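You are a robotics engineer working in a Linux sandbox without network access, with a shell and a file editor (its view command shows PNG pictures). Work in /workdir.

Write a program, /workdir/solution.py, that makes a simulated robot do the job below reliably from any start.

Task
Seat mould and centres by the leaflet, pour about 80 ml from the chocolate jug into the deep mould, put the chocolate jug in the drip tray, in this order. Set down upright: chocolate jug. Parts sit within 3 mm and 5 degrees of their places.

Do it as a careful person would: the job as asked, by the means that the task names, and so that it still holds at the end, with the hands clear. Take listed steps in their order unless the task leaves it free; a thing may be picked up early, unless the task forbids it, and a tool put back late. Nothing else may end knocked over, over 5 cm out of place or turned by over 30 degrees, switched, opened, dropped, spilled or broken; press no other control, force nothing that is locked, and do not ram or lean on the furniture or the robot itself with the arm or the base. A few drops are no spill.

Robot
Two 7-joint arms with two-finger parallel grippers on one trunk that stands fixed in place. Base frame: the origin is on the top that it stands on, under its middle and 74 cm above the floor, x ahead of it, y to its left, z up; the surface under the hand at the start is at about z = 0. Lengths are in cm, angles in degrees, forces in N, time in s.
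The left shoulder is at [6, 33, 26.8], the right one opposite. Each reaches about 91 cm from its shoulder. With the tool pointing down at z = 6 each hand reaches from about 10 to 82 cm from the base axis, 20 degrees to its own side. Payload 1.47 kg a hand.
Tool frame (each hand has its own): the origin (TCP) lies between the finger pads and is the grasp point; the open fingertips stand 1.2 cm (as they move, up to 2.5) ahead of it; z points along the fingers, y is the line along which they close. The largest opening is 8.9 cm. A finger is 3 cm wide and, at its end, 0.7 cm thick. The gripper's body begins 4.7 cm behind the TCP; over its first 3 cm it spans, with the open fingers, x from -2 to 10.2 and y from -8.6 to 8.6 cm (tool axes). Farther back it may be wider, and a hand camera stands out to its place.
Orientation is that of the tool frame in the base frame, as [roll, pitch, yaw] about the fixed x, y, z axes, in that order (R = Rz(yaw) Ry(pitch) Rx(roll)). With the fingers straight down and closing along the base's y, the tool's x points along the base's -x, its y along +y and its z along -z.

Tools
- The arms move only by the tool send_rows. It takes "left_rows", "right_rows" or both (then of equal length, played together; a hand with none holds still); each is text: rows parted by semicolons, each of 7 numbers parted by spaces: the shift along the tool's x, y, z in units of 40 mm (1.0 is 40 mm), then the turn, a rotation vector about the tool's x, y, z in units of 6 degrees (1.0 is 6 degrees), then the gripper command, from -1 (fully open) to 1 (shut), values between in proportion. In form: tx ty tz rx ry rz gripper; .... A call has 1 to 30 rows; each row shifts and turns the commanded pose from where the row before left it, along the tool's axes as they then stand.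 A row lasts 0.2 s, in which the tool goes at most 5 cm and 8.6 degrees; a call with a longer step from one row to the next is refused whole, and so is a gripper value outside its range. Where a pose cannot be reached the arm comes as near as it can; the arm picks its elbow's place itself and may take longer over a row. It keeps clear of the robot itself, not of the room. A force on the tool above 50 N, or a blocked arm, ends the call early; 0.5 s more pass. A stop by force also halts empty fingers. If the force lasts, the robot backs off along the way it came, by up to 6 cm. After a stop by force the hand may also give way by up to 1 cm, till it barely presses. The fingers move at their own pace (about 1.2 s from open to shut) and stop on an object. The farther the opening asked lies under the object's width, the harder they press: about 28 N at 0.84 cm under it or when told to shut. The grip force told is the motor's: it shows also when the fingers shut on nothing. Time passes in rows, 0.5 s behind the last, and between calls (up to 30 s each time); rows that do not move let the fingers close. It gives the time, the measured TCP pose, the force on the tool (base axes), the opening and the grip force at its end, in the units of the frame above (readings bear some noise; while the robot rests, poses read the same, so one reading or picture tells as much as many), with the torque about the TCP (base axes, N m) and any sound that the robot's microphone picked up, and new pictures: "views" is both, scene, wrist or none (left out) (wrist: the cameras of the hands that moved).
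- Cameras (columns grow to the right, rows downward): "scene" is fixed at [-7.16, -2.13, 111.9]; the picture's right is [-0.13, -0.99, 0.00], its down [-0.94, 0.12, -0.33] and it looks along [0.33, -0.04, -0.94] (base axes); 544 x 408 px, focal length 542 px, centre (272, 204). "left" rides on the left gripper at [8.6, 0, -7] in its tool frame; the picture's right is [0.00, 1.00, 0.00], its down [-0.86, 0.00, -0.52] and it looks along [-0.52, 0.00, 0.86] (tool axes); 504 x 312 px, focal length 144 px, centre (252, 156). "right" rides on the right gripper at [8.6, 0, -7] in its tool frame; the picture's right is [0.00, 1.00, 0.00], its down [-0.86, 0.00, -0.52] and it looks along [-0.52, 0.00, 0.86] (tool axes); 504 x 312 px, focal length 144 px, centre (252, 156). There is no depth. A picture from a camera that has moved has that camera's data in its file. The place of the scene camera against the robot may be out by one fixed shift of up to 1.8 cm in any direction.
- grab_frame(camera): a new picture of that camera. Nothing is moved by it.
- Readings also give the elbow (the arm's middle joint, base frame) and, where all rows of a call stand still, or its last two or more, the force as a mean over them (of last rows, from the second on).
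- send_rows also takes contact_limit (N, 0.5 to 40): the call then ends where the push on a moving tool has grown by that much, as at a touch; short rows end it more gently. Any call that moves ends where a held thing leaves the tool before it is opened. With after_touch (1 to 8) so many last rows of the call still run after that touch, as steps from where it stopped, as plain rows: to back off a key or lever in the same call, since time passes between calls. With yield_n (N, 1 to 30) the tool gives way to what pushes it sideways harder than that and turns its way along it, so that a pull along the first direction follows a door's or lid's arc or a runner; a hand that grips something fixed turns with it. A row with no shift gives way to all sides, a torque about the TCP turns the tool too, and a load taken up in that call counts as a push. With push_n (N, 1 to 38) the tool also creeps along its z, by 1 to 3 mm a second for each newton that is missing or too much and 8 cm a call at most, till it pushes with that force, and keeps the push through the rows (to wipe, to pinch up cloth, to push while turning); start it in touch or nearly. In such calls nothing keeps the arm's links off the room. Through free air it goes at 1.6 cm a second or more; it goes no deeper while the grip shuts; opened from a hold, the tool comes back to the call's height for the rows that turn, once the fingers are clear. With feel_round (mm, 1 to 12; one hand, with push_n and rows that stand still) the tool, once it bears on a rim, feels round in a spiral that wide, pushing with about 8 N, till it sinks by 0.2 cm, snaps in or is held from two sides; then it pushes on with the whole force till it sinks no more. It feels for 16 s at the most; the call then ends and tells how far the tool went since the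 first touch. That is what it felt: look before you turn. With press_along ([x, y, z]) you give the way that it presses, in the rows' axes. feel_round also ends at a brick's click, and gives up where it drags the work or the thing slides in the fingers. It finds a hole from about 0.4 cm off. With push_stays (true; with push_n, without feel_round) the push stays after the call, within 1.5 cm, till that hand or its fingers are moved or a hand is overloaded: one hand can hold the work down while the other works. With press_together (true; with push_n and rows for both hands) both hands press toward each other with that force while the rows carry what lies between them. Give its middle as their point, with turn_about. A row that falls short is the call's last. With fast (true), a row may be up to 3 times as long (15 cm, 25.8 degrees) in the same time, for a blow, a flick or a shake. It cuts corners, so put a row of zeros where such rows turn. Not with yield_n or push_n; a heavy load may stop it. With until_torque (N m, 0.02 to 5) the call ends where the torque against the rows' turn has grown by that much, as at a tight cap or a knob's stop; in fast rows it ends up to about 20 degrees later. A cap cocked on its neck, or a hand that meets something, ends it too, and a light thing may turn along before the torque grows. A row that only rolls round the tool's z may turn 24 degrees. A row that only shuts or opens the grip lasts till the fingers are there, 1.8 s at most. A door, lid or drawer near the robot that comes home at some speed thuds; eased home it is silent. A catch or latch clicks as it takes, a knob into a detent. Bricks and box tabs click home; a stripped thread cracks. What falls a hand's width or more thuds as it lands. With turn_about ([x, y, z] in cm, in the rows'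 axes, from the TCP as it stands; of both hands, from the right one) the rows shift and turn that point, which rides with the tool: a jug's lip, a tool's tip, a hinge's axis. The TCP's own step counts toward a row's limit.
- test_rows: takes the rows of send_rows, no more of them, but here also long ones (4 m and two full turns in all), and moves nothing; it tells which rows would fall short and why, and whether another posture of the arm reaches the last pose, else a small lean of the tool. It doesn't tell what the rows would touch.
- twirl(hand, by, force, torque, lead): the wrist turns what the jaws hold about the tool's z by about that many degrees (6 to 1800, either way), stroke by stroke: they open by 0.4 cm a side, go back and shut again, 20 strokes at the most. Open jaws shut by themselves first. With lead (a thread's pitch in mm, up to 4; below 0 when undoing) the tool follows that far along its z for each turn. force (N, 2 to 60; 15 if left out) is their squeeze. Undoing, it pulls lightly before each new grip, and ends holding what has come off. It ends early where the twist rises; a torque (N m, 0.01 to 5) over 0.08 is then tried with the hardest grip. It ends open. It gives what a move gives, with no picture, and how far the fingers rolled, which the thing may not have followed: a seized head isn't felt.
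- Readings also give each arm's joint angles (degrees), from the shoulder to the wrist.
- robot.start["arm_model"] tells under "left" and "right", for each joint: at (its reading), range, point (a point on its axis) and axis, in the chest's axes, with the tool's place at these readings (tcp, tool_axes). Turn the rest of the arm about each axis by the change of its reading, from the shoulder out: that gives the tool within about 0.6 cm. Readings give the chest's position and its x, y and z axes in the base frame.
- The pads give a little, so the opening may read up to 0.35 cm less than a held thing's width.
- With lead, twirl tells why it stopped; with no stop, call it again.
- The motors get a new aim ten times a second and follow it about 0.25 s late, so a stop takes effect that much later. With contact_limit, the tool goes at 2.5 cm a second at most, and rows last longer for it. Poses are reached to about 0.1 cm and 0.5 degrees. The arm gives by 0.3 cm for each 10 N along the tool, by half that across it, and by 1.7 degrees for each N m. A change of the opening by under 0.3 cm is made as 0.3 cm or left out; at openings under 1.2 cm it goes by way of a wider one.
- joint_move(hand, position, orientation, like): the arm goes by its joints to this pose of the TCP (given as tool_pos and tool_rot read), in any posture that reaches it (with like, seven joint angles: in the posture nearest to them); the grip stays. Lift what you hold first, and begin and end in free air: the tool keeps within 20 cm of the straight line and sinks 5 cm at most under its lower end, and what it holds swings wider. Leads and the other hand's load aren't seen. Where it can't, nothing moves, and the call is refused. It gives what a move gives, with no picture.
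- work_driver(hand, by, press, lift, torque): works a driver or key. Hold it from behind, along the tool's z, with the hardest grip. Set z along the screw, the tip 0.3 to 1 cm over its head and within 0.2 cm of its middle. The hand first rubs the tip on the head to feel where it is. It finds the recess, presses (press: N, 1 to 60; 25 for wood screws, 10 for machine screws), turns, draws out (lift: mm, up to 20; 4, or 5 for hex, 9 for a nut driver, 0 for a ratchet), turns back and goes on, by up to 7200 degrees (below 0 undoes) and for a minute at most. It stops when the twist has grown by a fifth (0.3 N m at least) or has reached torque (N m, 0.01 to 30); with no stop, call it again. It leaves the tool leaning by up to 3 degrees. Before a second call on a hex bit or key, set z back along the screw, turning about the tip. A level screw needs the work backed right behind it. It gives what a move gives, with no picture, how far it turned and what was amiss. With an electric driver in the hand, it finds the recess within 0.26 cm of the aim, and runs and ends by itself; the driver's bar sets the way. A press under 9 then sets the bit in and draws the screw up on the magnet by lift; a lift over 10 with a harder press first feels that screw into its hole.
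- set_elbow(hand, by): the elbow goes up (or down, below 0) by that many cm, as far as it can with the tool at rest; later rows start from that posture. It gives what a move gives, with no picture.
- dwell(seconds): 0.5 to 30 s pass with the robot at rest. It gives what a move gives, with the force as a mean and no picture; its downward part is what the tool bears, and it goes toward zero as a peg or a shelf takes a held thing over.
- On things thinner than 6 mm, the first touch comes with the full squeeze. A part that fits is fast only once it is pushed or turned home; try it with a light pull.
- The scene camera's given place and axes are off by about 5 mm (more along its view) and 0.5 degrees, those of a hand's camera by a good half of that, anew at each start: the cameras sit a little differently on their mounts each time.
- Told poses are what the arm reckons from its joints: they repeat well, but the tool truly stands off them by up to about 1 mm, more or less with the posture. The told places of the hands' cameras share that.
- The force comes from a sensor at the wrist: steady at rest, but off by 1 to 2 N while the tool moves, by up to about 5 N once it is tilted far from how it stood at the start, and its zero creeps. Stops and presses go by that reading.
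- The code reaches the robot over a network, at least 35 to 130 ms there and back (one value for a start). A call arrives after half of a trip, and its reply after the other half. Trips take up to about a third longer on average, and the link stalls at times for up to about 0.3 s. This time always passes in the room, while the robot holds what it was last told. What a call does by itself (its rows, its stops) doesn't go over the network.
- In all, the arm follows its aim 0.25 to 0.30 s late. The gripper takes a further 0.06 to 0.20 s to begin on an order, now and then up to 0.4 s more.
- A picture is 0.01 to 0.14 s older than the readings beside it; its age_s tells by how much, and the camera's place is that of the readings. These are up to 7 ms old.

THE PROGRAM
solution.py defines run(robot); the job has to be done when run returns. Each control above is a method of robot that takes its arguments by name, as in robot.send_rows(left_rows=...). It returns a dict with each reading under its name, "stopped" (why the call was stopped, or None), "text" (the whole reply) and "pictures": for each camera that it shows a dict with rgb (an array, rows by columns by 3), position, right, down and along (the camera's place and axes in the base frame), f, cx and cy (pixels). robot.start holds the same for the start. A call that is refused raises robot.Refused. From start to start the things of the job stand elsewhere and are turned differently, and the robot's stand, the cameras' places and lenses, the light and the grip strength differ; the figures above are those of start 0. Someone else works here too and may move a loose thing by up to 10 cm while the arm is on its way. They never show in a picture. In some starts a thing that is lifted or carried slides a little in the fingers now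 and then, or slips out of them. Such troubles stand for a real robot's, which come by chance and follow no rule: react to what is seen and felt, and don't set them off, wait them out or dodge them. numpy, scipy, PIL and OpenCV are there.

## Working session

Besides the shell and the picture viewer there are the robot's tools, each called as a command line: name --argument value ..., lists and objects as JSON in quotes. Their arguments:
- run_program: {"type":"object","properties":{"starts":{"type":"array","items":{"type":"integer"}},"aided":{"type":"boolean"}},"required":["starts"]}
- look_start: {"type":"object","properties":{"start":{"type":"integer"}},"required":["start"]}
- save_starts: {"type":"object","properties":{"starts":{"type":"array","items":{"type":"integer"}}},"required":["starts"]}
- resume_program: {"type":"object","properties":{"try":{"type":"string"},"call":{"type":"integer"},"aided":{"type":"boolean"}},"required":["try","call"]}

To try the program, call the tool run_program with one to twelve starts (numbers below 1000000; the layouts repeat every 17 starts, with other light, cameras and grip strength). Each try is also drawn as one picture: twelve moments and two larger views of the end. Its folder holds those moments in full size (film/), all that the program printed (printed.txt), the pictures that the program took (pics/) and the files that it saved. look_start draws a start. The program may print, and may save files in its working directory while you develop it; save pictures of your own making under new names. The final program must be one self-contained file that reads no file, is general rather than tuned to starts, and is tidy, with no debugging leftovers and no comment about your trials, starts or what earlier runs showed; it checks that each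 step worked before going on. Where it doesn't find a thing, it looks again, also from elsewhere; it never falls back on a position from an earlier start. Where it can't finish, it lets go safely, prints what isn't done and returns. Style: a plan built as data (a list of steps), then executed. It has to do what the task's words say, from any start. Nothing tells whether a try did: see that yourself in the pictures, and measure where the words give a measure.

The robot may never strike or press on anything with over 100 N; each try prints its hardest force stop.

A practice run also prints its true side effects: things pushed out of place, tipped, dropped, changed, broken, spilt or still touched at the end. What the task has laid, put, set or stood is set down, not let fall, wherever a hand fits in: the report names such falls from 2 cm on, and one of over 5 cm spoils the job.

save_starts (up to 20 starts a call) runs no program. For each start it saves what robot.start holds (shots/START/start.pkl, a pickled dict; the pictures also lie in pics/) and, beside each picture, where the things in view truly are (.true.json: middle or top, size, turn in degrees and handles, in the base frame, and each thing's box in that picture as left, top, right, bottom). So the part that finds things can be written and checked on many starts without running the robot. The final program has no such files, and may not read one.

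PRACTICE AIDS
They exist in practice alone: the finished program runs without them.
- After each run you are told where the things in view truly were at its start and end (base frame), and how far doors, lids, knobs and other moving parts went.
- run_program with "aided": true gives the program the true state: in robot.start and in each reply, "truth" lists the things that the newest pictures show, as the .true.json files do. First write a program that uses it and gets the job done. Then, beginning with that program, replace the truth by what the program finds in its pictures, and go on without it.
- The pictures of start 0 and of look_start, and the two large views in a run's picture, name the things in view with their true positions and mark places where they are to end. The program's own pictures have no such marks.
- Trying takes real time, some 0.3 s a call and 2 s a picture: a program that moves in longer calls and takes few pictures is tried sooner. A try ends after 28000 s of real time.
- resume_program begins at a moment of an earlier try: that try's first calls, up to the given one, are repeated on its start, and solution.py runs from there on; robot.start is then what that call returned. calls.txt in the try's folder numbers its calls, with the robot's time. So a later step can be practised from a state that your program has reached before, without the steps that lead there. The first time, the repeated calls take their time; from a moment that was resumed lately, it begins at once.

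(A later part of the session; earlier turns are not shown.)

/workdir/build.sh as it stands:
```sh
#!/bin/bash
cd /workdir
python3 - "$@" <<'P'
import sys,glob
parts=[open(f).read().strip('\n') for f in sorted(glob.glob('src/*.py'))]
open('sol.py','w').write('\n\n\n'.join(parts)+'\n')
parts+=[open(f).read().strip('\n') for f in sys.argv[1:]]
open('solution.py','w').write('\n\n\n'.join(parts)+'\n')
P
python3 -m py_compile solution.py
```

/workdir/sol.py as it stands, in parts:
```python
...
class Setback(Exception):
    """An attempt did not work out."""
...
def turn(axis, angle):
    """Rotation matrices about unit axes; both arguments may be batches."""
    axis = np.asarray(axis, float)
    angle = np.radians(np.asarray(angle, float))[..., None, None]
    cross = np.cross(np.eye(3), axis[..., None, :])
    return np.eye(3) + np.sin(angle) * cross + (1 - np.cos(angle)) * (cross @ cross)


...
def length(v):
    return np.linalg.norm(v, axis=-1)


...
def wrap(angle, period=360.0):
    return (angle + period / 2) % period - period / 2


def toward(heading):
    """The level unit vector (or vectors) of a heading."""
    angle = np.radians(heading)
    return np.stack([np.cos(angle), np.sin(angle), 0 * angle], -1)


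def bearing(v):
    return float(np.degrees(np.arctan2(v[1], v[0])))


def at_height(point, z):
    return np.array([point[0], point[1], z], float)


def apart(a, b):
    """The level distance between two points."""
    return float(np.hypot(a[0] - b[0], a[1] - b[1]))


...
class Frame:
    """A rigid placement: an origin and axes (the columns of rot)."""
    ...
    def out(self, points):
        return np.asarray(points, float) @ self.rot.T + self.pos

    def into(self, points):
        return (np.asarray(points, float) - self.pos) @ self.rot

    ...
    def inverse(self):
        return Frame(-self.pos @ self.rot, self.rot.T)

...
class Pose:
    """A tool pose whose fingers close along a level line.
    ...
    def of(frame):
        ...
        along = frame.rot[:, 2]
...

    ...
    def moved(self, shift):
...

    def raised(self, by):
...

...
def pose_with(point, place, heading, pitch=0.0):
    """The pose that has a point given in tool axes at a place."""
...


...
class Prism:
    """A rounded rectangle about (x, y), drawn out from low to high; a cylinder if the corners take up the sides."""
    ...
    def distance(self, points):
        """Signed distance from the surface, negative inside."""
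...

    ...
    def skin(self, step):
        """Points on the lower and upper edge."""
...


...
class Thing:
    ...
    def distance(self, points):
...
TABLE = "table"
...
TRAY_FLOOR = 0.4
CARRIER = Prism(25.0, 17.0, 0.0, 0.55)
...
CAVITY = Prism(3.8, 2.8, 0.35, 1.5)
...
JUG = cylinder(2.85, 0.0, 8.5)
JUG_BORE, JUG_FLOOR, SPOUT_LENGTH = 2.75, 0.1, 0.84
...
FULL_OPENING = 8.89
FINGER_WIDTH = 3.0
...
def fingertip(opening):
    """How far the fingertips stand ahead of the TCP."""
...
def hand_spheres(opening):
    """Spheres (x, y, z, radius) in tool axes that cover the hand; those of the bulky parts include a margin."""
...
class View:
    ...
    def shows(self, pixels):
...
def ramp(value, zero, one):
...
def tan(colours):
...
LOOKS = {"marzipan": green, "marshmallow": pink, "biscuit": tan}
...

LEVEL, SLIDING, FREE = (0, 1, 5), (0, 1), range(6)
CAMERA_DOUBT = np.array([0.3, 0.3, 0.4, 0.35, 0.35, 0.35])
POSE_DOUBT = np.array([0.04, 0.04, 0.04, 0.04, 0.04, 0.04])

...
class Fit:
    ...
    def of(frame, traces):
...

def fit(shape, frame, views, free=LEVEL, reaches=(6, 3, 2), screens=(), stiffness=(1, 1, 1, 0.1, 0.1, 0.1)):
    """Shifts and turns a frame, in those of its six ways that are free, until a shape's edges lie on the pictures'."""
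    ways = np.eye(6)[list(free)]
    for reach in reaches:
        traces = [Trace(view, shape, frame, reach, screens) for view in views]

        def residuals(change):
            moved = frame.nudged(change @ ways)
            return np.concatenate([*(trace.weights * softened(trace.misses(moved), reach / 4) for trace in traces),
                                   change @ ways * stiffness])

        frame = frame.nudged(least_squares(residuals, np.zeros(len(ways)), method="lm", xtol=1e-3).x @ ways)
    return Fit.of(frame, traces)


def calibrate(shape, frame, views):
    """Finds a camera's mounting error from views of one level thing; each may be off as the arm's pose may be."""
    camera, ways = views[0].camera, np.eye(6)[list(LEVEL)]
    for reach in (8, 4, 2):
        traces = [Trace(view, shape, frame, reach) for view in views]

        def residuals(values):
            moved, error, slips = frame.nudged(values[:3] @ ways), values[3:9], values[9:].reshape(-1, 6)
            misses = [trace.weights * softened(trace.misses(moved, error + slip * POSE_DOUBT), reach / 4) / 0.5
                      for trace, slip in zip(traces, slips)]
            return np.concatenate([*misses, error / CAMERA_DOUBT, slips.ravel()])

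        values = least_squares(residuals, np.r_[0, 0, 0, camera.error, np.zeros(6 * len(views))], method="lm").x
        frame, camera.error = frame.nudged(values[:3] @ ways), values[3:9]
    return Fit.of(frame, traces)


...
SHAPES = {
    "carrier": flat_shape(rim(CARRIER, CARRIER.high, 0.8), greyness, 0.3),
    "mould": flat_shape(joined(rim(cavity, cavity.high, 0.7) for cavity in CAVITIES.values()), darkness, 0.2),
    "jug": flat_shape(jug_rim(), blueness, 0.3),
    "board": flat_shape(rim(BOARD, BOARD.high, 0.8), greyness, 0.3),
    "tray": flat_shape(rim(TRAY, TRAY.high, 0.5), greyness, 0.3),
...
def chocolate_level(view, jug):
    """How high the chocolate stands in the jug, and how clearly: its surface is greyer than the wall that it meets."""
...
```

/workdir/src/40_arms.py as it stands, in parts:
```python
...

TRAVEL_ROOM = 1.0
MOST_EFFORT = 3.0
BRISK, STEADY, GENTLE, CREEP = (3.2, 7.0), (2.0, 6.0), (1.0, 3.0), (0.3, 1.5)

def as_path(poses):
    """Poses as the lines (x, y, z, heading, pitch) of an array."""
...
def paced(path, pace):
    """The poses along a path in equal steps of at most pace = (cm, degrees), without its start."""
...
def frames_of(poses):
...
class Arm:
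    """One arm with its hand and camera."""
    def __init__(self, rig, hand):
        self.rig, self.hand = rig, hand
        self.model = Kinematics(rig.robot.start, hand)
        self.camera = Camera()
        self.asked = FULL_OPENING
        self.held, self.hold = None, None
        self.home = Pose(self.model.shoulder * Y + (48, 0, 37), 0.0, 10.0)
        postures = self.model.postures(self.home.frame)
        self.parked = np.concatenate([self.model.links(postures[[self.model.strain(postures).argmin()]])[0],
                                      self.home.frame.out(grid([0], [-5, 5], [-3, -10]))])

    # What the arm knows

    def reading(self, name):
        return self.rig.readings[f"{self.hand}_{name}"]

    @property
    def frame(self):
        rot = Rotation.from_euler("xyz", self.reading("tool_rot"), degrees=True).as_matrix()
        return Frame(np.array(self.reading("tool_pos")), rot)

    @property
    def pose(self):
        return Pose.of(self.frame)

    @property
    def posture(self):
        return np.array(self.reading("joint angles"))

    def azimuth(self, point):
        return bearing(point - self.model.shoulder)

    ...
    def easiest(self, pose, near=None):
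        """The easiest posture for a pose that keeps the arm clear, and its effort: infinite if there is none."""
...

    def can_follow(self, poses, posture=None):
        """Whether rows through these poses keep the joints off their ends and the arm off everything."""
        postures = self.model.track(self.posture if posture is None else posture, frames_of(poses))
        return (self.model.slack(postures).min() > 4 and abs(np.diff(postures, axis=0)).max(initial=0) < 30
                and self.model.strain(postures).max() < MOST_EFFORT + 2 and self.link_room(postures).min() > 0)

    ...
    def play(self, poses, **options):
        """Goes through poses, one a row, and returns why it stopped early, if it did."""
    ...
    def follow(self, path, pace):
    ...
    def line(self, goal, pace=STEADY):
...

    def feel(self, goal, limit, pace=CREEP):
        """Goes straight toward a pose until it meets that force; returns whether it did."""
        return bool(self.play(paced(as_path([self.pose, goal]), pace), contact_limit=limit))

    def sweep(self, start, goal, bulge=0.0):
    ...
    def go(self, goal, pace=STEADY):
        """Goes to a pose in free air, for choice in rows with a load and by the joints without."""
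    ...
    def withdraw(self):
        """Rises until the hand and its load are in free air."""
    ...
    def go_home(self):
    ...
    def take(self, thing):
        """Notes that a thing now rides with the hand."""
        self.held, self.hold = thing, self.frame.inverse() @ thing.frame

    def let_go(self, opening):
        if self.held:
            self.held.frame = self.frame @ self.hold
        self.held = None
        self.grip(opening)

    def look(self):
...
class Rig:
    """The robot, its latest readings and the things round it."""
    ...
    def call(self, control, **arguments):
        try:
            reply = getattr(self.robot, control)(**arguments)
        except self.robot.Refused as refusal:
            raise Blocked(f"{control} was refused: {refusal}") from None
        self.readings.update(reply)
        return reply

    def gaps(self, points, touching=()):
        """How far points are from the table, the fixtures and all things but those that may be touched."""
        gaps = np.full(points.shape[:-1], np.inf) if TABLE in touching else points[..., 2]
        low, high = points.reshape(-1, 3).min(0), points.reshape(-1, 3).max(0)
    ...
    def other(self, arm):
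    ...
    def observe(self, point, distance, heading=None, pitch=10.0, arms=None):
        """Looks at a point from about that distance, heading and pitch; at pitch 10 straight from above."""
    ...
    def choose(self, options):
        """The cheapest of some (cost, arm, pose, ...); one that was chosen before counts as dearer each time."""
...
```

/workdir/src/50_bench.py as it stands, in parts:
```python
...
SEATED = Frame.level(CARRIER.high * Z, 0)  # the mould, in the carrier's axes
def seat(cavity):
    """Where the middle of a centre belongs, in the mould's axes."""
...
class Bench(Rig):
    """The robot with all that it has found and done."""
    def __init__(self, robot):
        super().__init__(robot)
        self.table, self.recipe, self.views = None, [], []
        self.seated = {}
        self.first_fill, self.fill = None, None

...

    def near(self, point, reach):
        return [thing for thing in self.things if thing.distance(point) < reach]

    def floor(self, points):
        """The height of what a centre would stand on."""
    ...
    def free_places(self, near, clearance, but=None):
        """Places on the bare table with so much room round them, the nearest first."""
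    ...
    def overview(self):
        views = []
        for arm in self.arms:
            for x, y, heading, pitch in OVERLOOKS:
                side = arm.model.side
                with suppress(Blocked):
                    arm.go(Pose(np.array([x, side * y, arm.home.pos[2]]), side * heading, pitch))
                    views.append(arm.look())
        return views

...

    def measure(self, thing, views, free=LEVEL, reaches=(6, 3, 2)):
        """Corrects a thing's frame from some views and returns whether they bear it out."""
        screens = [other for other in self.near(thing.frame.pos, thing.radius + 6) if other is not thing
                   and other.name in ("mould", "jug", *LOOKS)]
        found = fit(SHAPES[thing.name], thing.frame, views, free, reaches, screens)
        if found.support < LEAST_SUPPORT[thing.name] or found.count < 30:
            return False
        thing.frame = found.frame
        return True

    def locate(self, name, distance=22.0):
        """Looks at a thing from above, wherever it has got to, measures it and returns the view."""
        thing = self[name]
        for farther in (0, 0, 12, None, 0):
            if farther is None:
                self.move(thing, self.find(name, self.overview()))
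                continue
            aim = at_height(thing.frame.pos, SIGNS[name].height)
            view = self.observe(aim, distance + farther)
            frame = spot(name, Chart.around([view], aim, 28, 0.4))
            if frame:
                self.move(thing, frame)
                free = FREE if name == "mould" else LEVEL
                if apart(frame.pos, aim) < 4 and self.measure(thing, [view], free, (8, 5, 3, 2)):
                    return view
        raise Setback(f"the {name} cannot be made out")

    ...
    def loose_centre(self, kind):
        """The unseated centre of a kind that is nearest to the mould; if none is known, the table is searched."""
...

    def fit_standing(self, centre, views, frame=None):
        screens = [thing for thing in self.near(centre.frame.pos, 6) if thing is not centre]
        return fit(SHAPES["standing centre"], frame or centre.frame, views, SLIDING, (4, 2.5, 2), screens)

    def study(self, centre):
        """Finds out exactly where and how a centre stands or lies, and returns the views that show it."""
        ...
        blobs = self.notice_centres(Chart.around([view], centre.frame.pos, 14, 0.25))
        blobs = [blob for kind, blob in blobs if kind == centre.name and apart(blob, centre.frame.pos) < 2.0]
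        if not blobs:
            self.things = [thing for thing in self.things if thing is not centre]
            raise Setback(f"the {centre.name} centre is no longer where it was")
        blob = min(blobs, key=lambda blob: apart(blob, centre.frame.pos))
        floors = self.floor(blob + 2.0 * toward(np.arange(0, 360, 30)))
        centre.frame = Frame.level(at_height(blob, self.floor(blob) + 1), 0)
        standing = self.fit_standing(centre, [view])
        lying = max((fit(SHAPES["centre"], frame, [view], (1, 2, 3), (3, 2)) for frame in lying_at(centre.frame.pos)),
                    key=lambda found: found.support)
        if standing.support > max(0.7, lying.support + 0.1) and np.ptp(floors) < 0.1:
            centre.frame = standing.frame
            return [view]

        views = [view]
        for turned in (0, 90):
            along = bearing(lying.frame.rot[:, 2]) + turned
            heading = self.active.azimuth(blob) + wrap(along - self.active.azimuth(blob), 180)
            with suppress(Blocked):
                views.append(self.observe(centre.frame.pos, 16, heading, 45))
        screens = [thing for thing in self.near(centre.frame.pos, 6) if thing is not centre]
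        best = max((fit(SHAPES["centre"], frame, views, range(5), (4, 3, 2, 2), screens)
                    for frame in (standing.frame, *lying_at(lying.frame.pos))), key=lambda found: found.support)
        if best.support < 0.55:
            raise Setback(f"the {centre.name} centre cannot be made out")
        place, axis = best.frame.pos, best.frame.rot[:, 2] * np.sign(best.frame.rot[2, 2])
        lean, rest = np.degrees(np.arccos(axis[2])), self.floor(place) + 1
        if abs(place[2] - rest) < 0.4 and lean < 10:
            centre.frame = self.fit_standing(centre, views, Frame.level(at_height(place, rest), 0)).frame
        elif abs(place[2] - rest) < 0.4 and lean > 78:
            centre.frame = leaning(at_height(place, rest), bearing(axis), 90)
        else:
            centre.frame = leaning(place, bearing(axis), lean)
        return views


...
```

```bash
cd /workdir && python3 - <<'P'
s=open('src/34_fitting.py').read()
s=s.replace("LEVEL, SLIDING, FREE = (0, 1, 5), (0, 1), range(6)\n","""# Ways in which a fit may change a frame: shifts along and turns about its own axes.
FREE = np.eye(6)
LEVEL, ROUND, ROLLING = FREE[[0, 1, 5]], FREE[:5], FREE[1:4]
""")
s=s.replace("POSE_DOUBT = np.array([0.04, 0.04, 0.04, 0.04, 0.04, 0.04])","POSE_DOUBT = 0.04")
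s=s.replace('''def fit(shape, frame, views, free=LEVEL, reaches=(6, 3, 2), screens=(), stiffness=(1, 1, 1, 0.1, 0.1, 0.1)):
    """Shifts and turns a frame, in those of its six ways that are free, until a shape's edges lie on the pictures'."""
    ways = np.eye(6)[list(free)]
''','''def sliding(frame):
    """The ways of a level shift."""
    return np.pad(frame.rot[:2], ((0, 0), (0, 3)))


def fit(shape, frame, views, ways, reaches, screens=()):
    """Changes a frame in some ways until a shape's edges lie on the pictures', sought within ever fewer pixels."""
''')
s=s.replace("change @ ways * stiffness])","change @ ways * (1, 1, 1, 0.03, 0.03, 0.03)])")
s=s.replace('''    camera, ways = views[0].camera, np.eye(6)[list(LEVEL)]
''','''    camera = views[0].camera
''').replace("values[:3] @ ways","values[:3] @ LEVEL")
open('src/34_fitting.py','w').write(s)
s=open('src/50_bench.py').read()
s=s.replace("free=LEVEL","ways=LEVEL").replace("views, free, reaches","views, ways, reaches").replace("free = FREE if","ways = FREE if").replace("[view], free,","[view], ways,")
s=s.replace("(1, 2, 3), (3, 2))","ROLLING, (3, 2))").replace("views, range(5),","views, ROUND,")
s=s.replace('''    def fit_standing(self, centre, views, frame=None):
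        screens = [thing for thing in self.near(centre.frame.pos, 6) if thing is not centre]
        return fit(SHAPES["standing centre"], frame or centre.frame, views, SLIDING, (4, 2.5, 2), screens)
''','''    def refit(self, centre, views):
        """Fits a centre again at the height and in the attitude that it is thought to have."""
        shape = SHAPES["standing centre" if centre.frame.tilt < 3 else "centre"]
        return fit(shape, centre.frame, views, sliding(centre.frame), (4, 2.5, 2), self.screens(centre))
''')
s=s.replace("standing = self.fit_standing(centre, [view])","standing = self.refit(centre, [view])")
s=s.replace('''        screens = [thing for thing in self.near(centre.frame.pos, 6) if thing is not centre]
        best = max((fit(SHAPES["centre"], frame, views, ROUND, (4, 3, 2, 2), screens)''','''        best = max((fit(SHAPES["centre"], frame, views, ROUND, (4, 3, 2, 2), self.screens(centre))''')
s=s.replace('''            centre.frame = self.fit_standing(centre, views, Frame.level(at_height(place, rest), 0)).frame
''','''            centre.frame = Frame.level(at_height(place, rest), 0)
            centre.frame = self.refit(centre, views).frame
''')
s=s.replace('''        screens = [other for other in self.near(thing.frame.pos, thing.radius + 6) if other is not thing
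                   and other.name in ("mould", "jug", *LOOKS)]
        found = fit(SHAPES[thing.name], thing.frame, views, ways, reaches, screens)''','''        found = fit(SHAPES[thing.name], thing.frame, views, ways, reaches, self.screens(thing))''')
s=s.replace('''    def near(self, point, reach):
        return [thing for thing in self.things if thing.distance(point) < reach]
''','''    def screens(self, thing):
        """The things that may hide part of a thing."""
        for arm in self.arms:
            if arm.held:
                arm.held.frame = arm.frame @ arm.hold
        return [other for other in self.things if other is not thing and other.name in ("mould", "jug", *LOOKS)
                and other.distance(thing.frame.pos) < thing.radius + 5]
''')
open('src/50_bench.py','w').write(s)

s=open('src/40_arms.py').read()
s=s.replace('''    def feel(self, goal, limit, pace=CREEP):
        """Goes straight toward a pose until it meets that force; returns whether it did."""
        return bool(self.play(paced(as_path([self.pose, goal]), pace), contact_limit=limit))
''','''    def feel(self, goal, limit, creep=1.8):
        """Goes down to a pose, the last stretch very slowly, until it meets that force; returns whether it did."""
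        start = self.pose
        brink = goal.raised(np.clip(start.pos[2] - goal.pos[2], 0, creep))
        poses = paced(as_path([start, brink]), SLOW) + paced(as_path([brink, goal]), CREEP)
        return bool(self.play(poses, contact_limit=limit))
''')
s=s.replace("BRISK, STEADY, GENTLE, CREEP = (3.2, 7.0), (2.0, 6.0), (1.0, 3.0), (0.3, 1.5)","STEADY, GENTLE, SLOW, CREEP = (2.0, 6.0), (1.0, 4.0), (0.45, 1.2), (0.18, 1.0)  # cm and degrees a row")
s=s.replace('''        self.held, self.hold = None, None
''','''        self.held, self.hold, self.origin = None, None, None
''')
s=s.replace('''        """Notes that a thing now rides with the hand."""
        self.held, self.hold = thing, self.frame.inverse() @ thing.frame
''','''        """Notes that a thing rides with the hand, as it now stands to it."""
        if thing is not self.held:
            self.origin = self.pose
        self.held, self.hold = thing, self.frame.inverse() @ thing.frame
''')
s=s.replace('''        self.readings.update(reply)
        return reply
''','''        self.readings.update(reply)
        for arm in self.arms:
            if arm.held:
                arm.held.frame = arm.frame @ arm.hold
        return reply
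''')
s=s.replace('''        if self.held:
            self.held.frame = self.frame @ self.hold
        self.held = None
''','''        self.held = None
''')
s=s.replace('''    def azimuth(self, point):''','''    @property
    def gripping(self):
        return self.reading("opening") > 1.2 and self.reading("grasp_force") > 0.4

    def azimuth(self, point):''')
s=s.replace('''    def can_follow(self''','''    def toil(self, pose, opening, touching=(), least=0.03):
        """How awkward and how tight it is to come down on a pose with the empty hand; infinite if it cannot be done."""
        room = self.room(frames_of([pose.raised(by) for by in (0, 1.5, HOVER)]), opening, touching)
        return self.effort(pose, pose.raised(HOVER)) + 1.5 * ramp(room, 0.9, 0) if room > least else np.inf

    def can_follow(self''')
s=s.replace("TRAVEL_ROOM = 1.0\n","TRAVEL_ROOM = 1.0\nHOVER = 4.0\n")
open('src/40_arms.py','w').write(s)
s=open('src/50_bench.py').read()
s=s.replace('''        for arm in self.arms:
            if arm.held:
                arm.held.frame = arm.frame @ arm.hold
        return [other''','''        return [other''')
open('src/50_bench.py','w').write(s)
P
cat > src/55_handling.py <<'P'
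# ---------------------------------------------------------------- handling any thing

CARRYING_HEIGHT = 4.2  # of a load's underside: just clear of the centres
OPENINGS = {"mould": 5.6, "jug": FULL_OPENING, **dict.fromkeys(LOOKS, 3.4)}


def underside(thing, frame):
    return min(frame.out(part.skin(0.4))[:, 2].min() for part in thing.parts)


def holding_at(frame, hold):
    """The pose in which a hand with some hold has its load at a frame."""
    return Pose.of(frame @ hold.inverse())


def aloft(arm, pose):
    """The pose straight above another in which the load is at carrying height."""
    return pose.raised(max(CARRYING_HEIGHT - underside(arm.held, pose.frame @ arm.hold), 1.5))


def check_grip(arm):
    if not arm.gripping:
        raise Setback(f"the {arm.held.name} is not in the {arm.hand} hand")


def lift(arm):
    arm.line(aloft(arm, arm.pose), GENTLE)
    check_grip(arm)


def bring(arm, pose):
    """Takes the load to carrying height above a pose."""
    arm.go(aloft(arm, pose), STEADY if arm.held.name in LOOKS else GENTLE)
    check_grip(arm)


def lower(arm, pose, force=4.0):
    """Lowers the load until it is borne, which has to be at about that pose."""
    light = arm.held.name in LOOKS
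    touched = arm.feel(pose.raised(-0.03 if light else -0.6), force)
    if arm.frame.pos[2] > pose.pos[2] + 0.7 or not (touched or light):
        raise Setback(f"the {arm.held.name} did not come to rest where it should")


def set_down(arm, pose):
    bring(arm, pose)
    lower(arm, pose)
    arm.let_go(OPENINGS[arm.held.name])
    arm.withdraw()


def recover(bench):
    """After a setback: puts what is still held back where it came from and frees the hands."""
    for arm in bench.arms:
        thing = arm.held
        if thing and arm.gripping:
            with suppress(Setback):
                arm.withdraw()
                set_down(arm, arm.origin)
        if arm.held and arm.gripping:
            with suppress(Setback):
                arm.feel(arm.pose.raised(-underside(thing, thing.frame) - 0.3), 3.0)
        with suppress(Setback):
            if arm.held:
                arm.let_go(OPENINGS[thing.name])
                rest = bench.floor(thing.frame.pos) + 1 if thing.name in LOOKS else 0.0
                thing.frame = Frame.level(at_height(thing.frame.pos, rest), thing.frame.yaw)
            arm.withdraw()
P
cat > src/60_mould.py <<'P'
# ---------------------------------------------------------------- the mould


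def mould_grip(mould, turned, pitch):
    """Astride the two long dividers, just short of the middle, with the fingertips on the cavities' floor."""
    heading, slant = mould.yaw + turned, np.radians(pitch)
    height = CAVITY.low + 0.55 * np.cos(slant) + FINGER_WIDTH / 2 * np.sin(slant)
    place = mould.out(height * Z - 2.15 * toward(turned))
    return pose_with((0, 0, fingertip(OPENINGS["mould"]) - 0.55), place, heading, pitch)


def mould_seat(bench, turned):
    return bench["carrier"].frame @ SEATED @ Frame.level(np.zeros(3), turned)


def mould_is_seated(bench, view):
    mould = bench["mould"]
    if not bench.measure(bench["carrier"], [view]):
        return False
    off = mould_seat(bench, 0).inverse() @ mould.frame
    if apart(off.pos, (0, 0)) > 0.22 or abs(off.pos[2]) > 0.35 or abs(wrap(off.yaw, 180)) > 2 or off.tilt > 2:
        return False
    mould.frame = Frame.level(at_height(mould.frame.pos, CARRIER.high), mould.frame.yaw)
    return True


def mould_ways(bench):
    mould = bench["mould"]
    touching = (mould, bench["carrier"], bench["rest"], TABLE)
    for arm, turned, pitch in itertools.product(bench.arms, (0, 180), (0, 10, 20)):
        grip = mould_grip(mould.frame, turned, pitch)
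        toil = arm.toil(grip, OPENINGS["mould"], touching) + pitch / 12
        for seat_turned in (0, 180) if toil < np.inf else ():
            goal = mould_grip(mould_seat(bench, seat_turned), turned, pitch)
            twisting = abs(arm.twist(goal) - arm.twist(grip)) / 100
            yield toil + arm.toil(goal, OPENINGS["mould"], touching) + twisting, arm, grip, turned, seat_turned


def measure_hold(bench, arm, ways):
    """Looks how the mould or the jug sits in the hand and returns the view."""
    view = arm.look()
    if not bench.measure(arm.held, [view], ways, (8, 5, 3, 2)):
        raise Setback(f"the {arm.held.name} does not sit in the hand as it should")
    arm.take(arm.held)
    return view


def seat_mould(bench):
    mould = bench["mould"]
    if mould_is_seated(bench, bench.locate("mould")):
        return
    bench.locate("carrier", 26)
    way = bench.choose(mould_ways(bench))
    if not way:
        raise Setback("the mould is out of reach")
    arm, grip, turned, seat_turned = way
    arm.grip(OPENINGS["mould"])
    arm.go(grip.raised(HOVER + 1))
    expected = mould.frame
    if not bench.measure(mould, [arm.look()]) or apart(mould.frame.pos, expected.pos) > 0.6:
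        raise Setback("the mould has moved")
    grip = mould_grip(mould.frame, turned, grip.pitch)
    if not arm.feel(grip.raised(-0.5), 3.0, 2.4) or arm.frame.pos[2] > grip.pos[2] + 0.5:
        raise Setback("the fingers did not find the cavities' floor")
    arm.rise(0.22, CREEP)
    arm.grip(0.0)
    arm.take(mould)
    lift(arm)
    measure_hold(bench, arm, FREE)

    seat_frame = mould_seat(bench, seat_turned)
    bring(arm, holding_at(seat_frame, arm.hold))
    arm.line(holding_at(seat_frame, arm.hold).raised(1.6), GENTLE)
    measure_hold(bench, arm, FREE)
    lower(arm, holding_at(seat_frame, arm.hold), 7.0)
    arm.let_go(OPENINGS["mould"])
    arm.rise(HOVER, GENTLE)
    if not mould_is_seated(bench, bench.locate("mould")):
        raise Setback("the mould does not sit squarely on the carrier")
P
cat > src/62_centres.py <<'P'
# ---------------------------------------------------------------- the centres

PINCH, RELEASE = 1.9, 2.7  # openings: a light grip that leaves no dent, and one that just frees a centre
TIPS = fingertip(PINCH)
HELD_STANDING = np.array([0.0, 0.0, TIPS + 0.3])  # held by its top, so that the fingers stay above the dividers
SEAT_TOLERANCE = 0.16


def seat_miss(bench, centre, cavity):
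    """How far a centre is from its place; infinite unless it stands."""
    miss = length(bench["mould"].frame.into(centre.frame.pos) - seat(cavity))
    return miss if centre.frame.tilt < 3 else np.inf


def deliveries(bench, centre, cavity):
    """Ways of taking a standing centre straight to its cavity."""
    mould = bench["mould"]
    for arm in bench.arms:
        goals = []
        for turned in (90, 270, 0, 180):
            goal = pose_with(HELD_STANDING, mould.frame.out(seat(cavity)), mould.frame.yaw + turned)
            toil = arm.toil(goal, RELEASE, (centre, mould, bench["carrier"])) + 2.0 * (turned % 180 == 0)
            goals.append((toil, arm.twist(goal), turned))
        for turned in range(0, 360, 15) if min(goals)[0] < np.inf else ():
            grip = pose_with(HELD_STANDING, centre.frame.pos, mould.frame.yaw + turned)
            onward, seat_turned = min((toil + abs(twist - arm.twist(grip)) / 200, way) for toil, twist, way in goals)
            toil = arm.toil(grip, OPENINGS[centre.name], (centre,))
            yield toil + onward + 0.4 * (arm is not bench.active), arm, grip, seat_turned


def pick_centre(bench, arm, centre, grip):
    """Grips a centre, looking before and after, and lifts it."""
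    arm.grip(OPENINGS[centre.name])
    arm.go(grip.raised(HOVER))
    found = bench.refit(centre, [arm.look()])
    shift = found.frame.pos - centre.frame.pos
    if found.support < 0.5 or length(shift) > 0.5:
        raise Setback(f"the {centre.name} centre is no longer where it was")
    centre.frame = found.frame
    if arm.feel(grip.moved(shift), 3.0):
        raise Setback(f"a finger met something by the {centre.name} centre")
    arm.grip(PINCH)
    arm.take(centre)
    check_grip(arm)
    see_centre_in_hand(bench, arm, 0.6)
    lift(arm)


def see_centre_in_hand(bench, arm, leeway):
    centre, view = arm.held, arm.look()
    found = bench.refit(centre, [view])
    if found.support < 0.4 or length(found.frame.pos - centre.frame.pos) > leeway:
        raise Setback(f"the {centre.name} centre has slid in the fingers")
    centre.frame = found.frame
    arm.take(centre)
    return view


def deliver(bench, centre, cavity, arm, grip, turned):
    """Sets a standing centre into its cavity and measures where it stands there."""
    mould = bench["mould"]

    def goal():
        return pose_with(arm.hold.pos, mould.frame.out(seat(cavity)), mould.frame.yaw + turned)

    pick_centre(bench, arm, centre, grip)
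    bring(arm, goal())
    check_mould(bench, see_centre_in_hand(bench, arm, 0.2))
    lower(arm, goal(), 3.0)
    arm.let_go(RELEASE)
    arm.rise(HOVER, GENTLE)
    view = arm.look()
    check_mould(bench, view)
    centre.frame = Frame.level(at_height(centre.frame.pos, mould.frame.out(seat(cavity))[2]), 0)
    found = bench.refit(centre, [view])
    if found.support < 0.55:
        raise Setback(f"the {centre.name} centre does not stand in its cavity")
    centre.frame = found.frame


def check_mould(bench, view):
    mould = bench["mould"]
    before = mould.frame
    if not bench.measure(mould, [view], LEVEL, (4, 2)) or apart(mould.frame.pos, before.pos) > 0.5:
        mould.frame, bench.mould_in_doubt = before, True
        raise Setback("the mould is not where it was")


def restaging_grips(centre):
    """Grips (cost, pose, pitch) after which a centre, set down at that pitch, stands or else lies as before."""
    axis, lean = centre.frame.rot[:, 2], centre.frame.tilt

    def grip(heading, pitch, depth, slide=0.0):
        return pose_with((slide, 0, TIPS - depth), centre.frame.pos, heading, pitch)

    if lean < 60:
        for heading in range(0, 360, 15) if lean < 3 else (bearing(axis), bearing(axis) + 180):
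            righting = np.degrees(np.arctan2(axis @ toward(heading), axis[2]))
            for pitch, depth in itertools.product((0, -12, 12, -24, 24, 36), (0.2, -0.3)):
                yield abs(pitch) / 30 - depth, grip(heading, pitch, depth), np.clip(pitch + righting, -20, 60)
    if lean >= 60:
        for heading in (bearing(axis), bearing(axis) + 180):
            rise = wrap(np.degrees(np.arctan2(axis[2], axis @ toward(heading))), 180)
            for pitch, depth in ((-10, 0.55), (-10, 0.35), (0, 0.55)):
                upright = pitch + 90 - rise
                if upright < 92:
                    yield upright / 90 - depth, grip(heading, pitch, depth, -0.6), min(upright, 66)
    if lean >= 3:
        for turned, pitch, depth in itertools.product(range(0, 360, 90), (0, -15, 15), (0.5, 0.0, -0.35)):
            if turned % 180 or depth > 0 or lean < 60:
                yield 5 + abs(pitch) / 20 - depth, grip(bearing(axis) + turned, pitch, depth), pitch


def resting_pose(bench, arm, thing, hold, pitch, clearance, twists):
    """A pose in which a hand sets its load down on a handy free place nearby, or None."""
    places = [place for place in bench.free_places(thing.frame.pos, clearance, thing)
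              if 32 < apart(place, arm.model.shoulder) < 60]
    for place, twist in itertools.product(places[:60:2], twists):
        pose = pose_with(hold.pos, place, arm.azimuth(place) + twist, pitch)
        pose = pose.raised(-underside(thing, pose.frame @ hold))
        opening = OPENINGS[thing.name]
        if (arm.room([pose.frame], opening, (thing, TABLE)) > TRAVEL_ROOM
                and arm.toil(pose, opening, (thing,)) < 2.8):
            return pose
    return None


def restage(bench, centre):
    """Moves a centre that cannot be delivered as it is to a free place, and stands it up if the grip allows."""
    ways = [(cost + arm.toil(grip, OPENINGS[centre.name], (centre,)), arm, grip, pitch)
            for cost, grip, pitch in restaging_grips(centre) for arm in bench.arms]
    for _ in range(12):
        way = bench.choose(ways)
        if not way:
            break
        arm, grip, pitch = way
        hold = grip.frame.inverse() @ centre.frame
        goal = resting_pose(bench, arm, centre, hold, pitch, 4.5, (0, 30, -30, 60, -60))
        if goal:
            pick_centre(bench, arm, centre, grip)
            set_down(arm, goal)
            return
        ways = [way for way in ways if way[1] is not arm or way[3] != pitch]
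    raise Setback(f"the {centre.name} centre cannot be gripped where it is")


def seat_centre(bench, kind, cavity):
    if bench.mould_in_doubt:
        refind_mould(bench)
    centre = bench.loose_centre(kind)
    bench.study(centre)
    for _ in range(6):
        way = centre.frame.tilt < 3 and bench.choose(deliveries(bench, centre, cavity))
        if way:
            deliver(bench, centre, cavity, *way)
        else:
            restage(bench, centre)
            bench.study(centre)
        if seat_miss(bench, centre, cavity) < SEAT_TOLERANCE:
            bench.seated[cavity] = centre
            return
    raise Setback(f"the {kind} centre does not come to stand in its place")


def refind_mould(bench):
    """Finds the mould anew, with the centres that are in it."""
    mould = bench["mould"]
    view = bench.locate("mould")
    if not (mould_is_seated(bench, view) or mould_is_seated(bench, bench.locate("carrier", 26))):
        seat_mould(bench)
    for cavity, centre in bench.seated.items():
        centre.frame = Frame.level(mould.frame.out(seat(cavity)), 0)
    bench.mould_in_doubt = False


def check_centres(bench):
    """Looks at the filled mould from two sides and seats again any centre that has left its place."""
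    refind_mould(bench)
    mould = bench["mould"]
    views = [bench.observe(mould.frame.pos + 2 * Z, 18, mould.frame.yaw + turned, 25) for turned in (90, 270)]
    if not bench.measure(mould, views):
        raise Setback("the mould cannot be made out")
    astray = []
    for cavity, kind in bench.recipe:
        centre = bench.seated.get(cavity)
        found = centre and bench.refit(centre, views)
        if found and found.support > 0.5:
            centre.frame = found.frame
        if not found or found.support <= 0.5 or seat_miss(bench, centre, cavity) > SEAT_TOLERANCE + 0.07:
            astray.append((cavity, kind))
    for cavity, kind in astray:
        bench.seated.pop(cavity, None)
        seat_centre(bench, kind, cavity)
    if astray:
        raise Setback("some centres had to be seated again")
P
cat > src/64_jug.py <<'P'
# ---------------------------------------------------------------- the jug

GRIP_HEIGHT = 6.5
LIP = np.array([2.82 + SPOUT_LENGTH, 0.0, JUG.high])
JUG_AREA = np.pi * JUG_BORE ** 2
CLINGING = 3.0  # what stays in a tilted jug beyond the level of its lip
TRAY_LEEWAY = Prism(5.0, 3.0, -1.0, 1.0, 0.8)  # where on the tray's floor the jug's axis may stand


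def kept_at(tilt):
    """How much chocolate stays in the jug at a tilt."""
    across = np.linspace(-JUG_BORE, JUG_BORE, 200)
    depths = np.maximum(JUG.high - JUG_FLOOR - (JUG_BORE - across) * np.tan(np.radians(tilt)), 0)
    return CLINGING + np.trapezoid(2 * depths * np.sqrt(JUG_BORE ** 2 - across ** 2), across)


def tilt_keeping(amount):
    return brentq(lambda tilt: kept_at(tilt) - amount, 1, 89.9) if amount > kept_at(89.9) else 96.0


def jug_grip(jug, turned, pitch):
    return Pose(jug.out(GRIP_HEIGHT * Z), jug.yaw + turned, pitch)


def pouring_poses(bench, hold, heading, tilts):
    """Poses that tilt the jug with its lip over the mould's middle, as low as the centres allow."""
    spheres, poses = hand_spheres(2 * JUG.corner), []
    for tilt in tilts:
        rot = turn(Z, heading) @ turn(Y, tilt)
        jug = Frame(bench["mould"].frame.pos - rot @ LIP, rot)
        pose = holding_at(jug, hold)
        lowest = min(underside(bench["jug"], jug), (pose.frame.out(spheres[:, :3])[:, 2] - spheres[:, 3]).min())
        poses.append(pose.raised(CARRYING_HEIGHT - lowest))
    return poses


def pouring_ways(bench, arm, hold):
    for twist in range(-120, 121, 20):
        heading = arm.azimuth(bench["mould"].frame.pos) + twist
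        poses = pouring_poses(bench, hold, heading, (0, 30, 60, 90))
        if arm.room(frames_of(poses), 2 * JUG.corner, (bench["jug"],)) > 0.8:
            posture, effort = arm.easiest(poses[0])
            if effort < np.inf and arm.can_follow(paced(as_path(poses), STEADY), posture):
                yield max(effort, arm.effort(poses[-1])) + abs(twist) / 200, arm, poses[0], heading


def tray_ways(bench, arm, hold):
    tray = bench["tray"].frame
    outward = arm.azimuth(tray.pos)
    for twist, short in itertools.product(range(-150, 151, 30), (0, 1.0, 1.8, 2.5, 3.2)):
        heading = outward + twist
        axis = tray.pos + 0.9 * toward(heading) - short * toward(outward)
        if TRAY_LEEWAY.distance(tray.into(axis)) < 0:
            pose = holding_at(Frame.level(at_height(axis, TRAY_FLOOR), heading), hold)
            yield arm.toil(pose, FULL_OPENING, (bench["jug"],), 0.5) + short / 2, arm, pose


def least_cost(ways):
    return min((way[0] for way in ways), default=np.inf)


def grip_jug(bench, arm, turned, pitch):
    """Grips the jug round its body, looking before and after, and lifts it."""
    jug = bench["jug"]
    arm.grip(FULL_OPENING)
    arm.go(jug_grip(jug.frame, turned, pitch).raised(7))
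    for height in (0.0, None):
        expected = jug.frame
        if not bench.measure(jug, [arm.look()]) or apart(jug.frame.pos, expected.pos) > 1.0:
            raise Setback("the jug has moved")
        if arm.feel(jug_grip(jug.frame, turned, pitch), 3.0, height or 0.5):
            raise Setback("a finger met something by the jug")
    arm.grip(0.0)
    arm.take(jug)
    check_grip(arm)
    measure_hold(bench, arm, LEVEL)
    lift(arm)


def jug_grips(bench, slants):
    """Every (cost, arm, grip, turned) by which the jug can be gripped at one of some (turned, pitch)."""
    for arm, (turned, pitch) in itertools.product(bench.arms, slants):
        grip = jug_grip(bench["jug"].frame, turned, pitch)
        toil = arm.toil(grip, FULL_OPENING, (), 0.3) + arm.effort(grip.raised(7)) / 4
        if toil < np.inf:
            yield toil, arm, grip, turned


ANY_SLANT = tuple(itertools.product((0, 180, 30, -30, 150, 210), (0, 20, 35)))
POURING_SLANTS = ((0, 35), (0, 45), (0, 55))


def turn_jug(bench):
    """Stands the jug on a free place with its handle toward the arm."""
    jug = bench["jug"]
    ways = list(jug_grips(bench, ANY_SLANT))
    for _ in ways:
        arm, grip, turned = bench.choose(ways)
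        hold = grip.frame.inverse() @ jug.frame
        goal = resting_pose(bench, arm, jug, hold, grip.pitch, 7.5, turned + np.array([0, 30, -30, 60, -60]))
        if goal:
            grip_jug(bench, arm, turned, grip.pitch)
            set_down(arm, goal)
            return
    raise Setback("the jug cannot be gripped where it is")


def take_jug(bench, slants, onward):
    """Picks the jug up with a grip for which onward(arm, hold) is cheap; turns it first if there is none."""
    for _ in range(3):
        bench.locate("jug", 16)
        jug = bench["jug"].frame
        way = bench.choose((toil + onward(arm, grip.frame.inverse() @ jug), arm, grip, turned)
                           for toil, arm, grip, turned in jug_grips(bench, slants))
        if way:
            arm, grip, turned = way
            grip_jug(bench, arm, turned, grip.pitch)
            return arm
        turn_jug(bench)
    raise Setback("there is no fit grip on the jug")


def gauge(bench, arm):
    """How much chocolate is in the jug that a hand holds upright; None if no surface shows."""
    bench.call("dwell", seconds=2.0)
    views = [measure_hold(bench, arm, FREE[[0, 1, 2, 5]]), arm.look()]
    level, clearness = np.mean([chocolate_level(view, arm.held.frame) for view in views], 0)
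    return JUG_AREA * max(level - JUG_FLOOR, 0) if clearness > 0.13 else None


def pour(bench, amount):
    """Pours by tilting the jug just so far that the rest stays in, gauges that rest, and tops up if need be."""
    if bench.mould_in_doubt:
        refind_mould(bench)
    arm = take_jug(bench, POURING_SLANTS, lambda arm, hold: least_cost(pouring_ways(bench, arm, hold))
                   + min(least_cost(tray_ways(bench, arm, hold)), 4))
    way = bench.choose(pouring_ways(bench, arm, arm.hold))
    if not way:
        raise Setback("the jug cannot be tilted over the mould")
    _, upright, heading = way
    arm.go(upright, GENTLE)
    fill, surplus = gauge(bench, arm), 0.0
    if bench.first_fill is None:
        if fill is None:
            raise Setback("no chocolate shows in the jug")
        bench.first_fill = fill
    rest = max(bench.first_fill - amount, 0)
    for _ in range(4):
        if fill is None or fill < rest + 3.5:
            print(f"poured about {bench.first_fill - (fill or 0):.0f} ml")
            return
        check_mould(bench, arm.look())
        tilt = tilt_keeping(rest + 1.0 - surplus)
        onset = min(tilt_keeping(fill), tilt) - 8
        rising, running = (as_path(pouring_poses(bench, arm.hold, heading, np.linspace(a, b, 12)))
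                           for a, b in ((0, onset), (onset, tilt)))
        arm.line(Pose(rising[0, :3], *rising[0, 3:]), GENTLE)
        arm.follow(rising, GENTLE)
        arm.follow(running, SLOW)
        bench.call("dwell", seconds=12.0)
        arm.follow(running[::-1], GENTLE)
        bench.call("dwell", seconds=2.0)
        arm.follow(rising[::-1], GENTLE)
        check_grip(arm)
        fill = gauge(bench, arm)
        surplus = (fill or 0) - kept_at(min(tilt, 89.9))
    raise Setback("too little has run out of the jug")


def jug_is_in_tray(bench):
    jug = bench["jug"]
    bench.locate("jug", 16)
    return TRAY_LEEWAY.distance(bench["tray"].frame.into(at_height(jug.frame.pos, 0))) < 0.5


def stand_jug_in_tray(bench):
    arm = next((arm for arm in bench.arms if arm.held), None)
    if arm is None and jug_is_in_tray(bench):
        return
    if arm and least_cost(tray_ways(bench, arm, arm.hold)) == np.inf:
        set_down(arm, arm.origin)
        arm = None
    if arm is None:
        bench.locate("tray", 20)
        arm = take_jug(bench, ANY_SLANT + POURING_SLANTS, lambda arm, hold: least_cost(tray_ways(bench, arm, hold)))
    way = bench.choose(tray_ways(bench, arm, arm.hold))
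    if not way:
        raise Setback("the tray is out of reach")
    set_down(arm, way[1])
    if not jug_is_in_tray(bench):
        raise Setback("the jug does not stand in the tray")
P
cat > src/90_plan.py <<'P'
# ---------------------------------------------------------------- the plan

AMOUNT = 80.0


@dataclass(frozen=True)
class Step:
    text: str
    action: object
    arguments: tuple = ()
    attempts: int = 4


def clear_hands(bench):
    for arm in bench.arms:
        arm.withdraw()
        arm.go_home()


def preparation(bench):
    return [Step("find the things on the table", survey),
            *(Step(f"check the {arm.hand} camera", calibrate_camera, (arm,)) for arm in bench.arms),
            Step("read the leaflet", study_leaflet)]


def job(bench):
    return [Step("seat the mould on the carrier", seat_mould, attempts=6),
            *(Step(f"seat a {kind} centre in row {cavity[0] + 1}, place {cavity[1] + 1}", seat_centre, (kind, cavity), 8)
              for cavity, kind in bench.recipe),
            Step("check that all centres are seated", check_centres),
            Step(f"pour {AMOUNT:.0f} ml into the mould", pour, (AMOUNT,), 6),
            Step("stand the jug in the drip tray", stand_jug_in_tray, attempts=6)]


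def carry_out(bench, step):
    """Tries a step, freeing the hands after each setback, and returns whether it worked."""
    for _ in range(step.attempts):
        try:
            step.action(bench, *step.arguments)
            return True
        except Setback as setback:
            print(f"{step.text}: {setback}")
            recover(bench)
    return False


def execute(bench, plan):
    """Carries out steps in their order and returns those that are left undone."""
    return list(itertools.dropwhile(lambda step: carry_out(bench, step), plan))


def run(robot):
    bench = Bench(robot)
    undone = execute(bench, preparation(bench))
    undone = undone + job(bench) if undone else execute(bench, job(bench))
    undone += execute(bench, [Step("take the hands clear", clear_hands)])
    print("Not done: " + "; ".join(step.text for step in undone) if undone else "All done.")
P
sed -i 's/        self.seated = {}/        self.seated, self.mould_in_doubt = {}, False/; s/        self.first_fill, self.fill = None, None/        self.first_fill = None/' src/50_bench.py
cat > dev/log.py <<'P'
# dev hook: logs calls, fits and truth; does not change behaviour
import pickle as _pk, time as _time, sys as _sys, traceback as _tb
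_LOG=open('log.txt','w'); _S=[]; _B={}
np.set_printoptions(suppress=True,precision=2,linewidth=200)
def _log(*a):
    b=_B.get('b'); print(f"{b.readings['t']:6.1f}" if b else '',*a,file=_LOG,flush=True)
_call=Rig.call
def _callw(self,control,**k):
    _B['b']=self; _B['n']=_B.get('n',0)+1
    try: r=_call(self,control,**k)
    except Setback as e: _log('  REFUSED',e); raise
    if r.get('truth') is not None: _B['truth']=r['truth']
    if control!='grab_frame':
        h=k.get('hand') or ('left' if 'left_rows' in k else 'right' if 'right_rows' in k else self.active.hand); a=self.arms[h=='right']; p=a.pose
        _log(f"  #{_B['n']} {control[:5]} {h[0]} {p.pos} h{wrap(p.heading):.0f} p{p.pitch:.0f} o{a.reading('opening')} g{a.reading('grasp_force')} F{a.reading('contact_force')}",r.get('stopped') or '',r.get('sound') or '',_sys._getframe(3).f_code.co_name if control=='send_rows' else '')
    return r
Rig.call=_callw
_look=Arm.look
def _lookw(self):
    v=_look(self); f=_sys._getframe(1); names=[]
    while f and len(names)<3: names.append(f.f_code.co_name); f=f.f_back
    v.index=len(_S)
    _S.append(dict(tag='<'.join(names),hand=self.hand,rgb=v.rgb,told=(v.told.pos,v.told.rot),focal=v.focal,middle=v.middle,tool=(v.tool.pos,v.tool.rot),opening=v.opening,truth=_B.get('truth'),error=self.camera.error.copy(),table=self.camera.table,things=[(t.name,t.frame.pos,t.frame.rot) for t in self.rig.things]))
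    _log(f"  #{_B['n']} look {v.index} {_S[-1]['tag']}")
    return v
Arm.look=_lookw
def _true(name,pos):
    c=[t for t in _B.get('truth') or [] if name in t['name']]
    if not c: return ''
    t=min(c,key=lambda t:apart(t.get('centre',t.get('top')),pos)); p=np.array(t.get('centre',t.get('top')))
    return f"true {p} y{t['yaw']} t{t.get('tilt')} d{(pos-p)[:2]}"
_fit=fit
def fit(shape,frame,views,*a,**k):
    F=_fit(shape,frame,views,*a,**k); n=next(n for n,s in SHAPES.items() if s is shape); who=_sys._getframe(1).f_code.co_name
    if who!='<genexpr>': _log(f"    fit {n} {[getattr(v,'index',-1) for v in views][-3:]} s{F.support:.2f}/{F.count} {F.frame.pos} y{F.frame.yaw:.1f} t{F.frame.tilt:.1f} moved{F.frame.pos-frame.pos}",_true(n.split()[-1],F.frame.pos))
    return F
def _wrap(name,after=None):
    f=globals()[name]
    def g(*a,**k):
        r=f(*a,**k); _log('   ',name,after(r,*a) if after else r); return r
    globals()[name]=g
_wrap('chocolate_level',lambda r,*a:np.array(r)); _wrap('gauge'); _wrap('seat_miss',lambda r,b,c,cav:f"{r:.2f} {b['mould'].frame.into(c.frame.pos)-seat(cav)}"); _wrap('mould_is_seated'); _wrap('tilt_keeping')
_study=Bench.study
def _studyw(self,c):
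    r=_study(self,c); _log('    studied',c.name,c.frame.pos,f'tilt {c.frame.tilt:.0f} axis {bearing(c.frame.rot[:,2]):.0f}',_true(c.name,c.frame.pos),len(self.centres)); return r
Bench.study=_studyw
_co=carry_out
def carry_out(bench,step):
    _B['b']=bench; _log('STEP',step.text,f"(call {_B.get('n',0)})")
    if _B.get('stop') and _B['stop'] in step.text: return False
    return _co(bench,step)
_rec=recover
def recover(bench):
    _log('SETBACK',_sys.exc_info()[1]); _rec(bench)
_run=run
def run(robot):
    t0=_time.time(); c0=_time.process_time()
    try: _run(robot)
    finally:
        _pk.dump(_S,open('S.pkl','wb')); print(f"real {_time.time()-t0:.0f} cpu {_time.process_time()-c0:.0f} pics {len(_S)}")
P
sed -i "s/SLIDING/FREE[:2]/" dev/data.py; ./build.sh dev/log.py && ./py -c "
from sol import *
print([(t,round(kept_at(t),1)) for t in (55,60,68,76,84,89)], np.__version__)"; python3 -m pyflakes sol.py 2>&1 | head
```

```text
[(55, np.float64(109.2)), (60, np.float64(90.1)), (68, np.float64(59.0)), (76, np.float64(32.1)), (84, np.float64(11.4)), (89, np.float64(3.6))] 2.3.5
python3.13: No module named pyflakes
```

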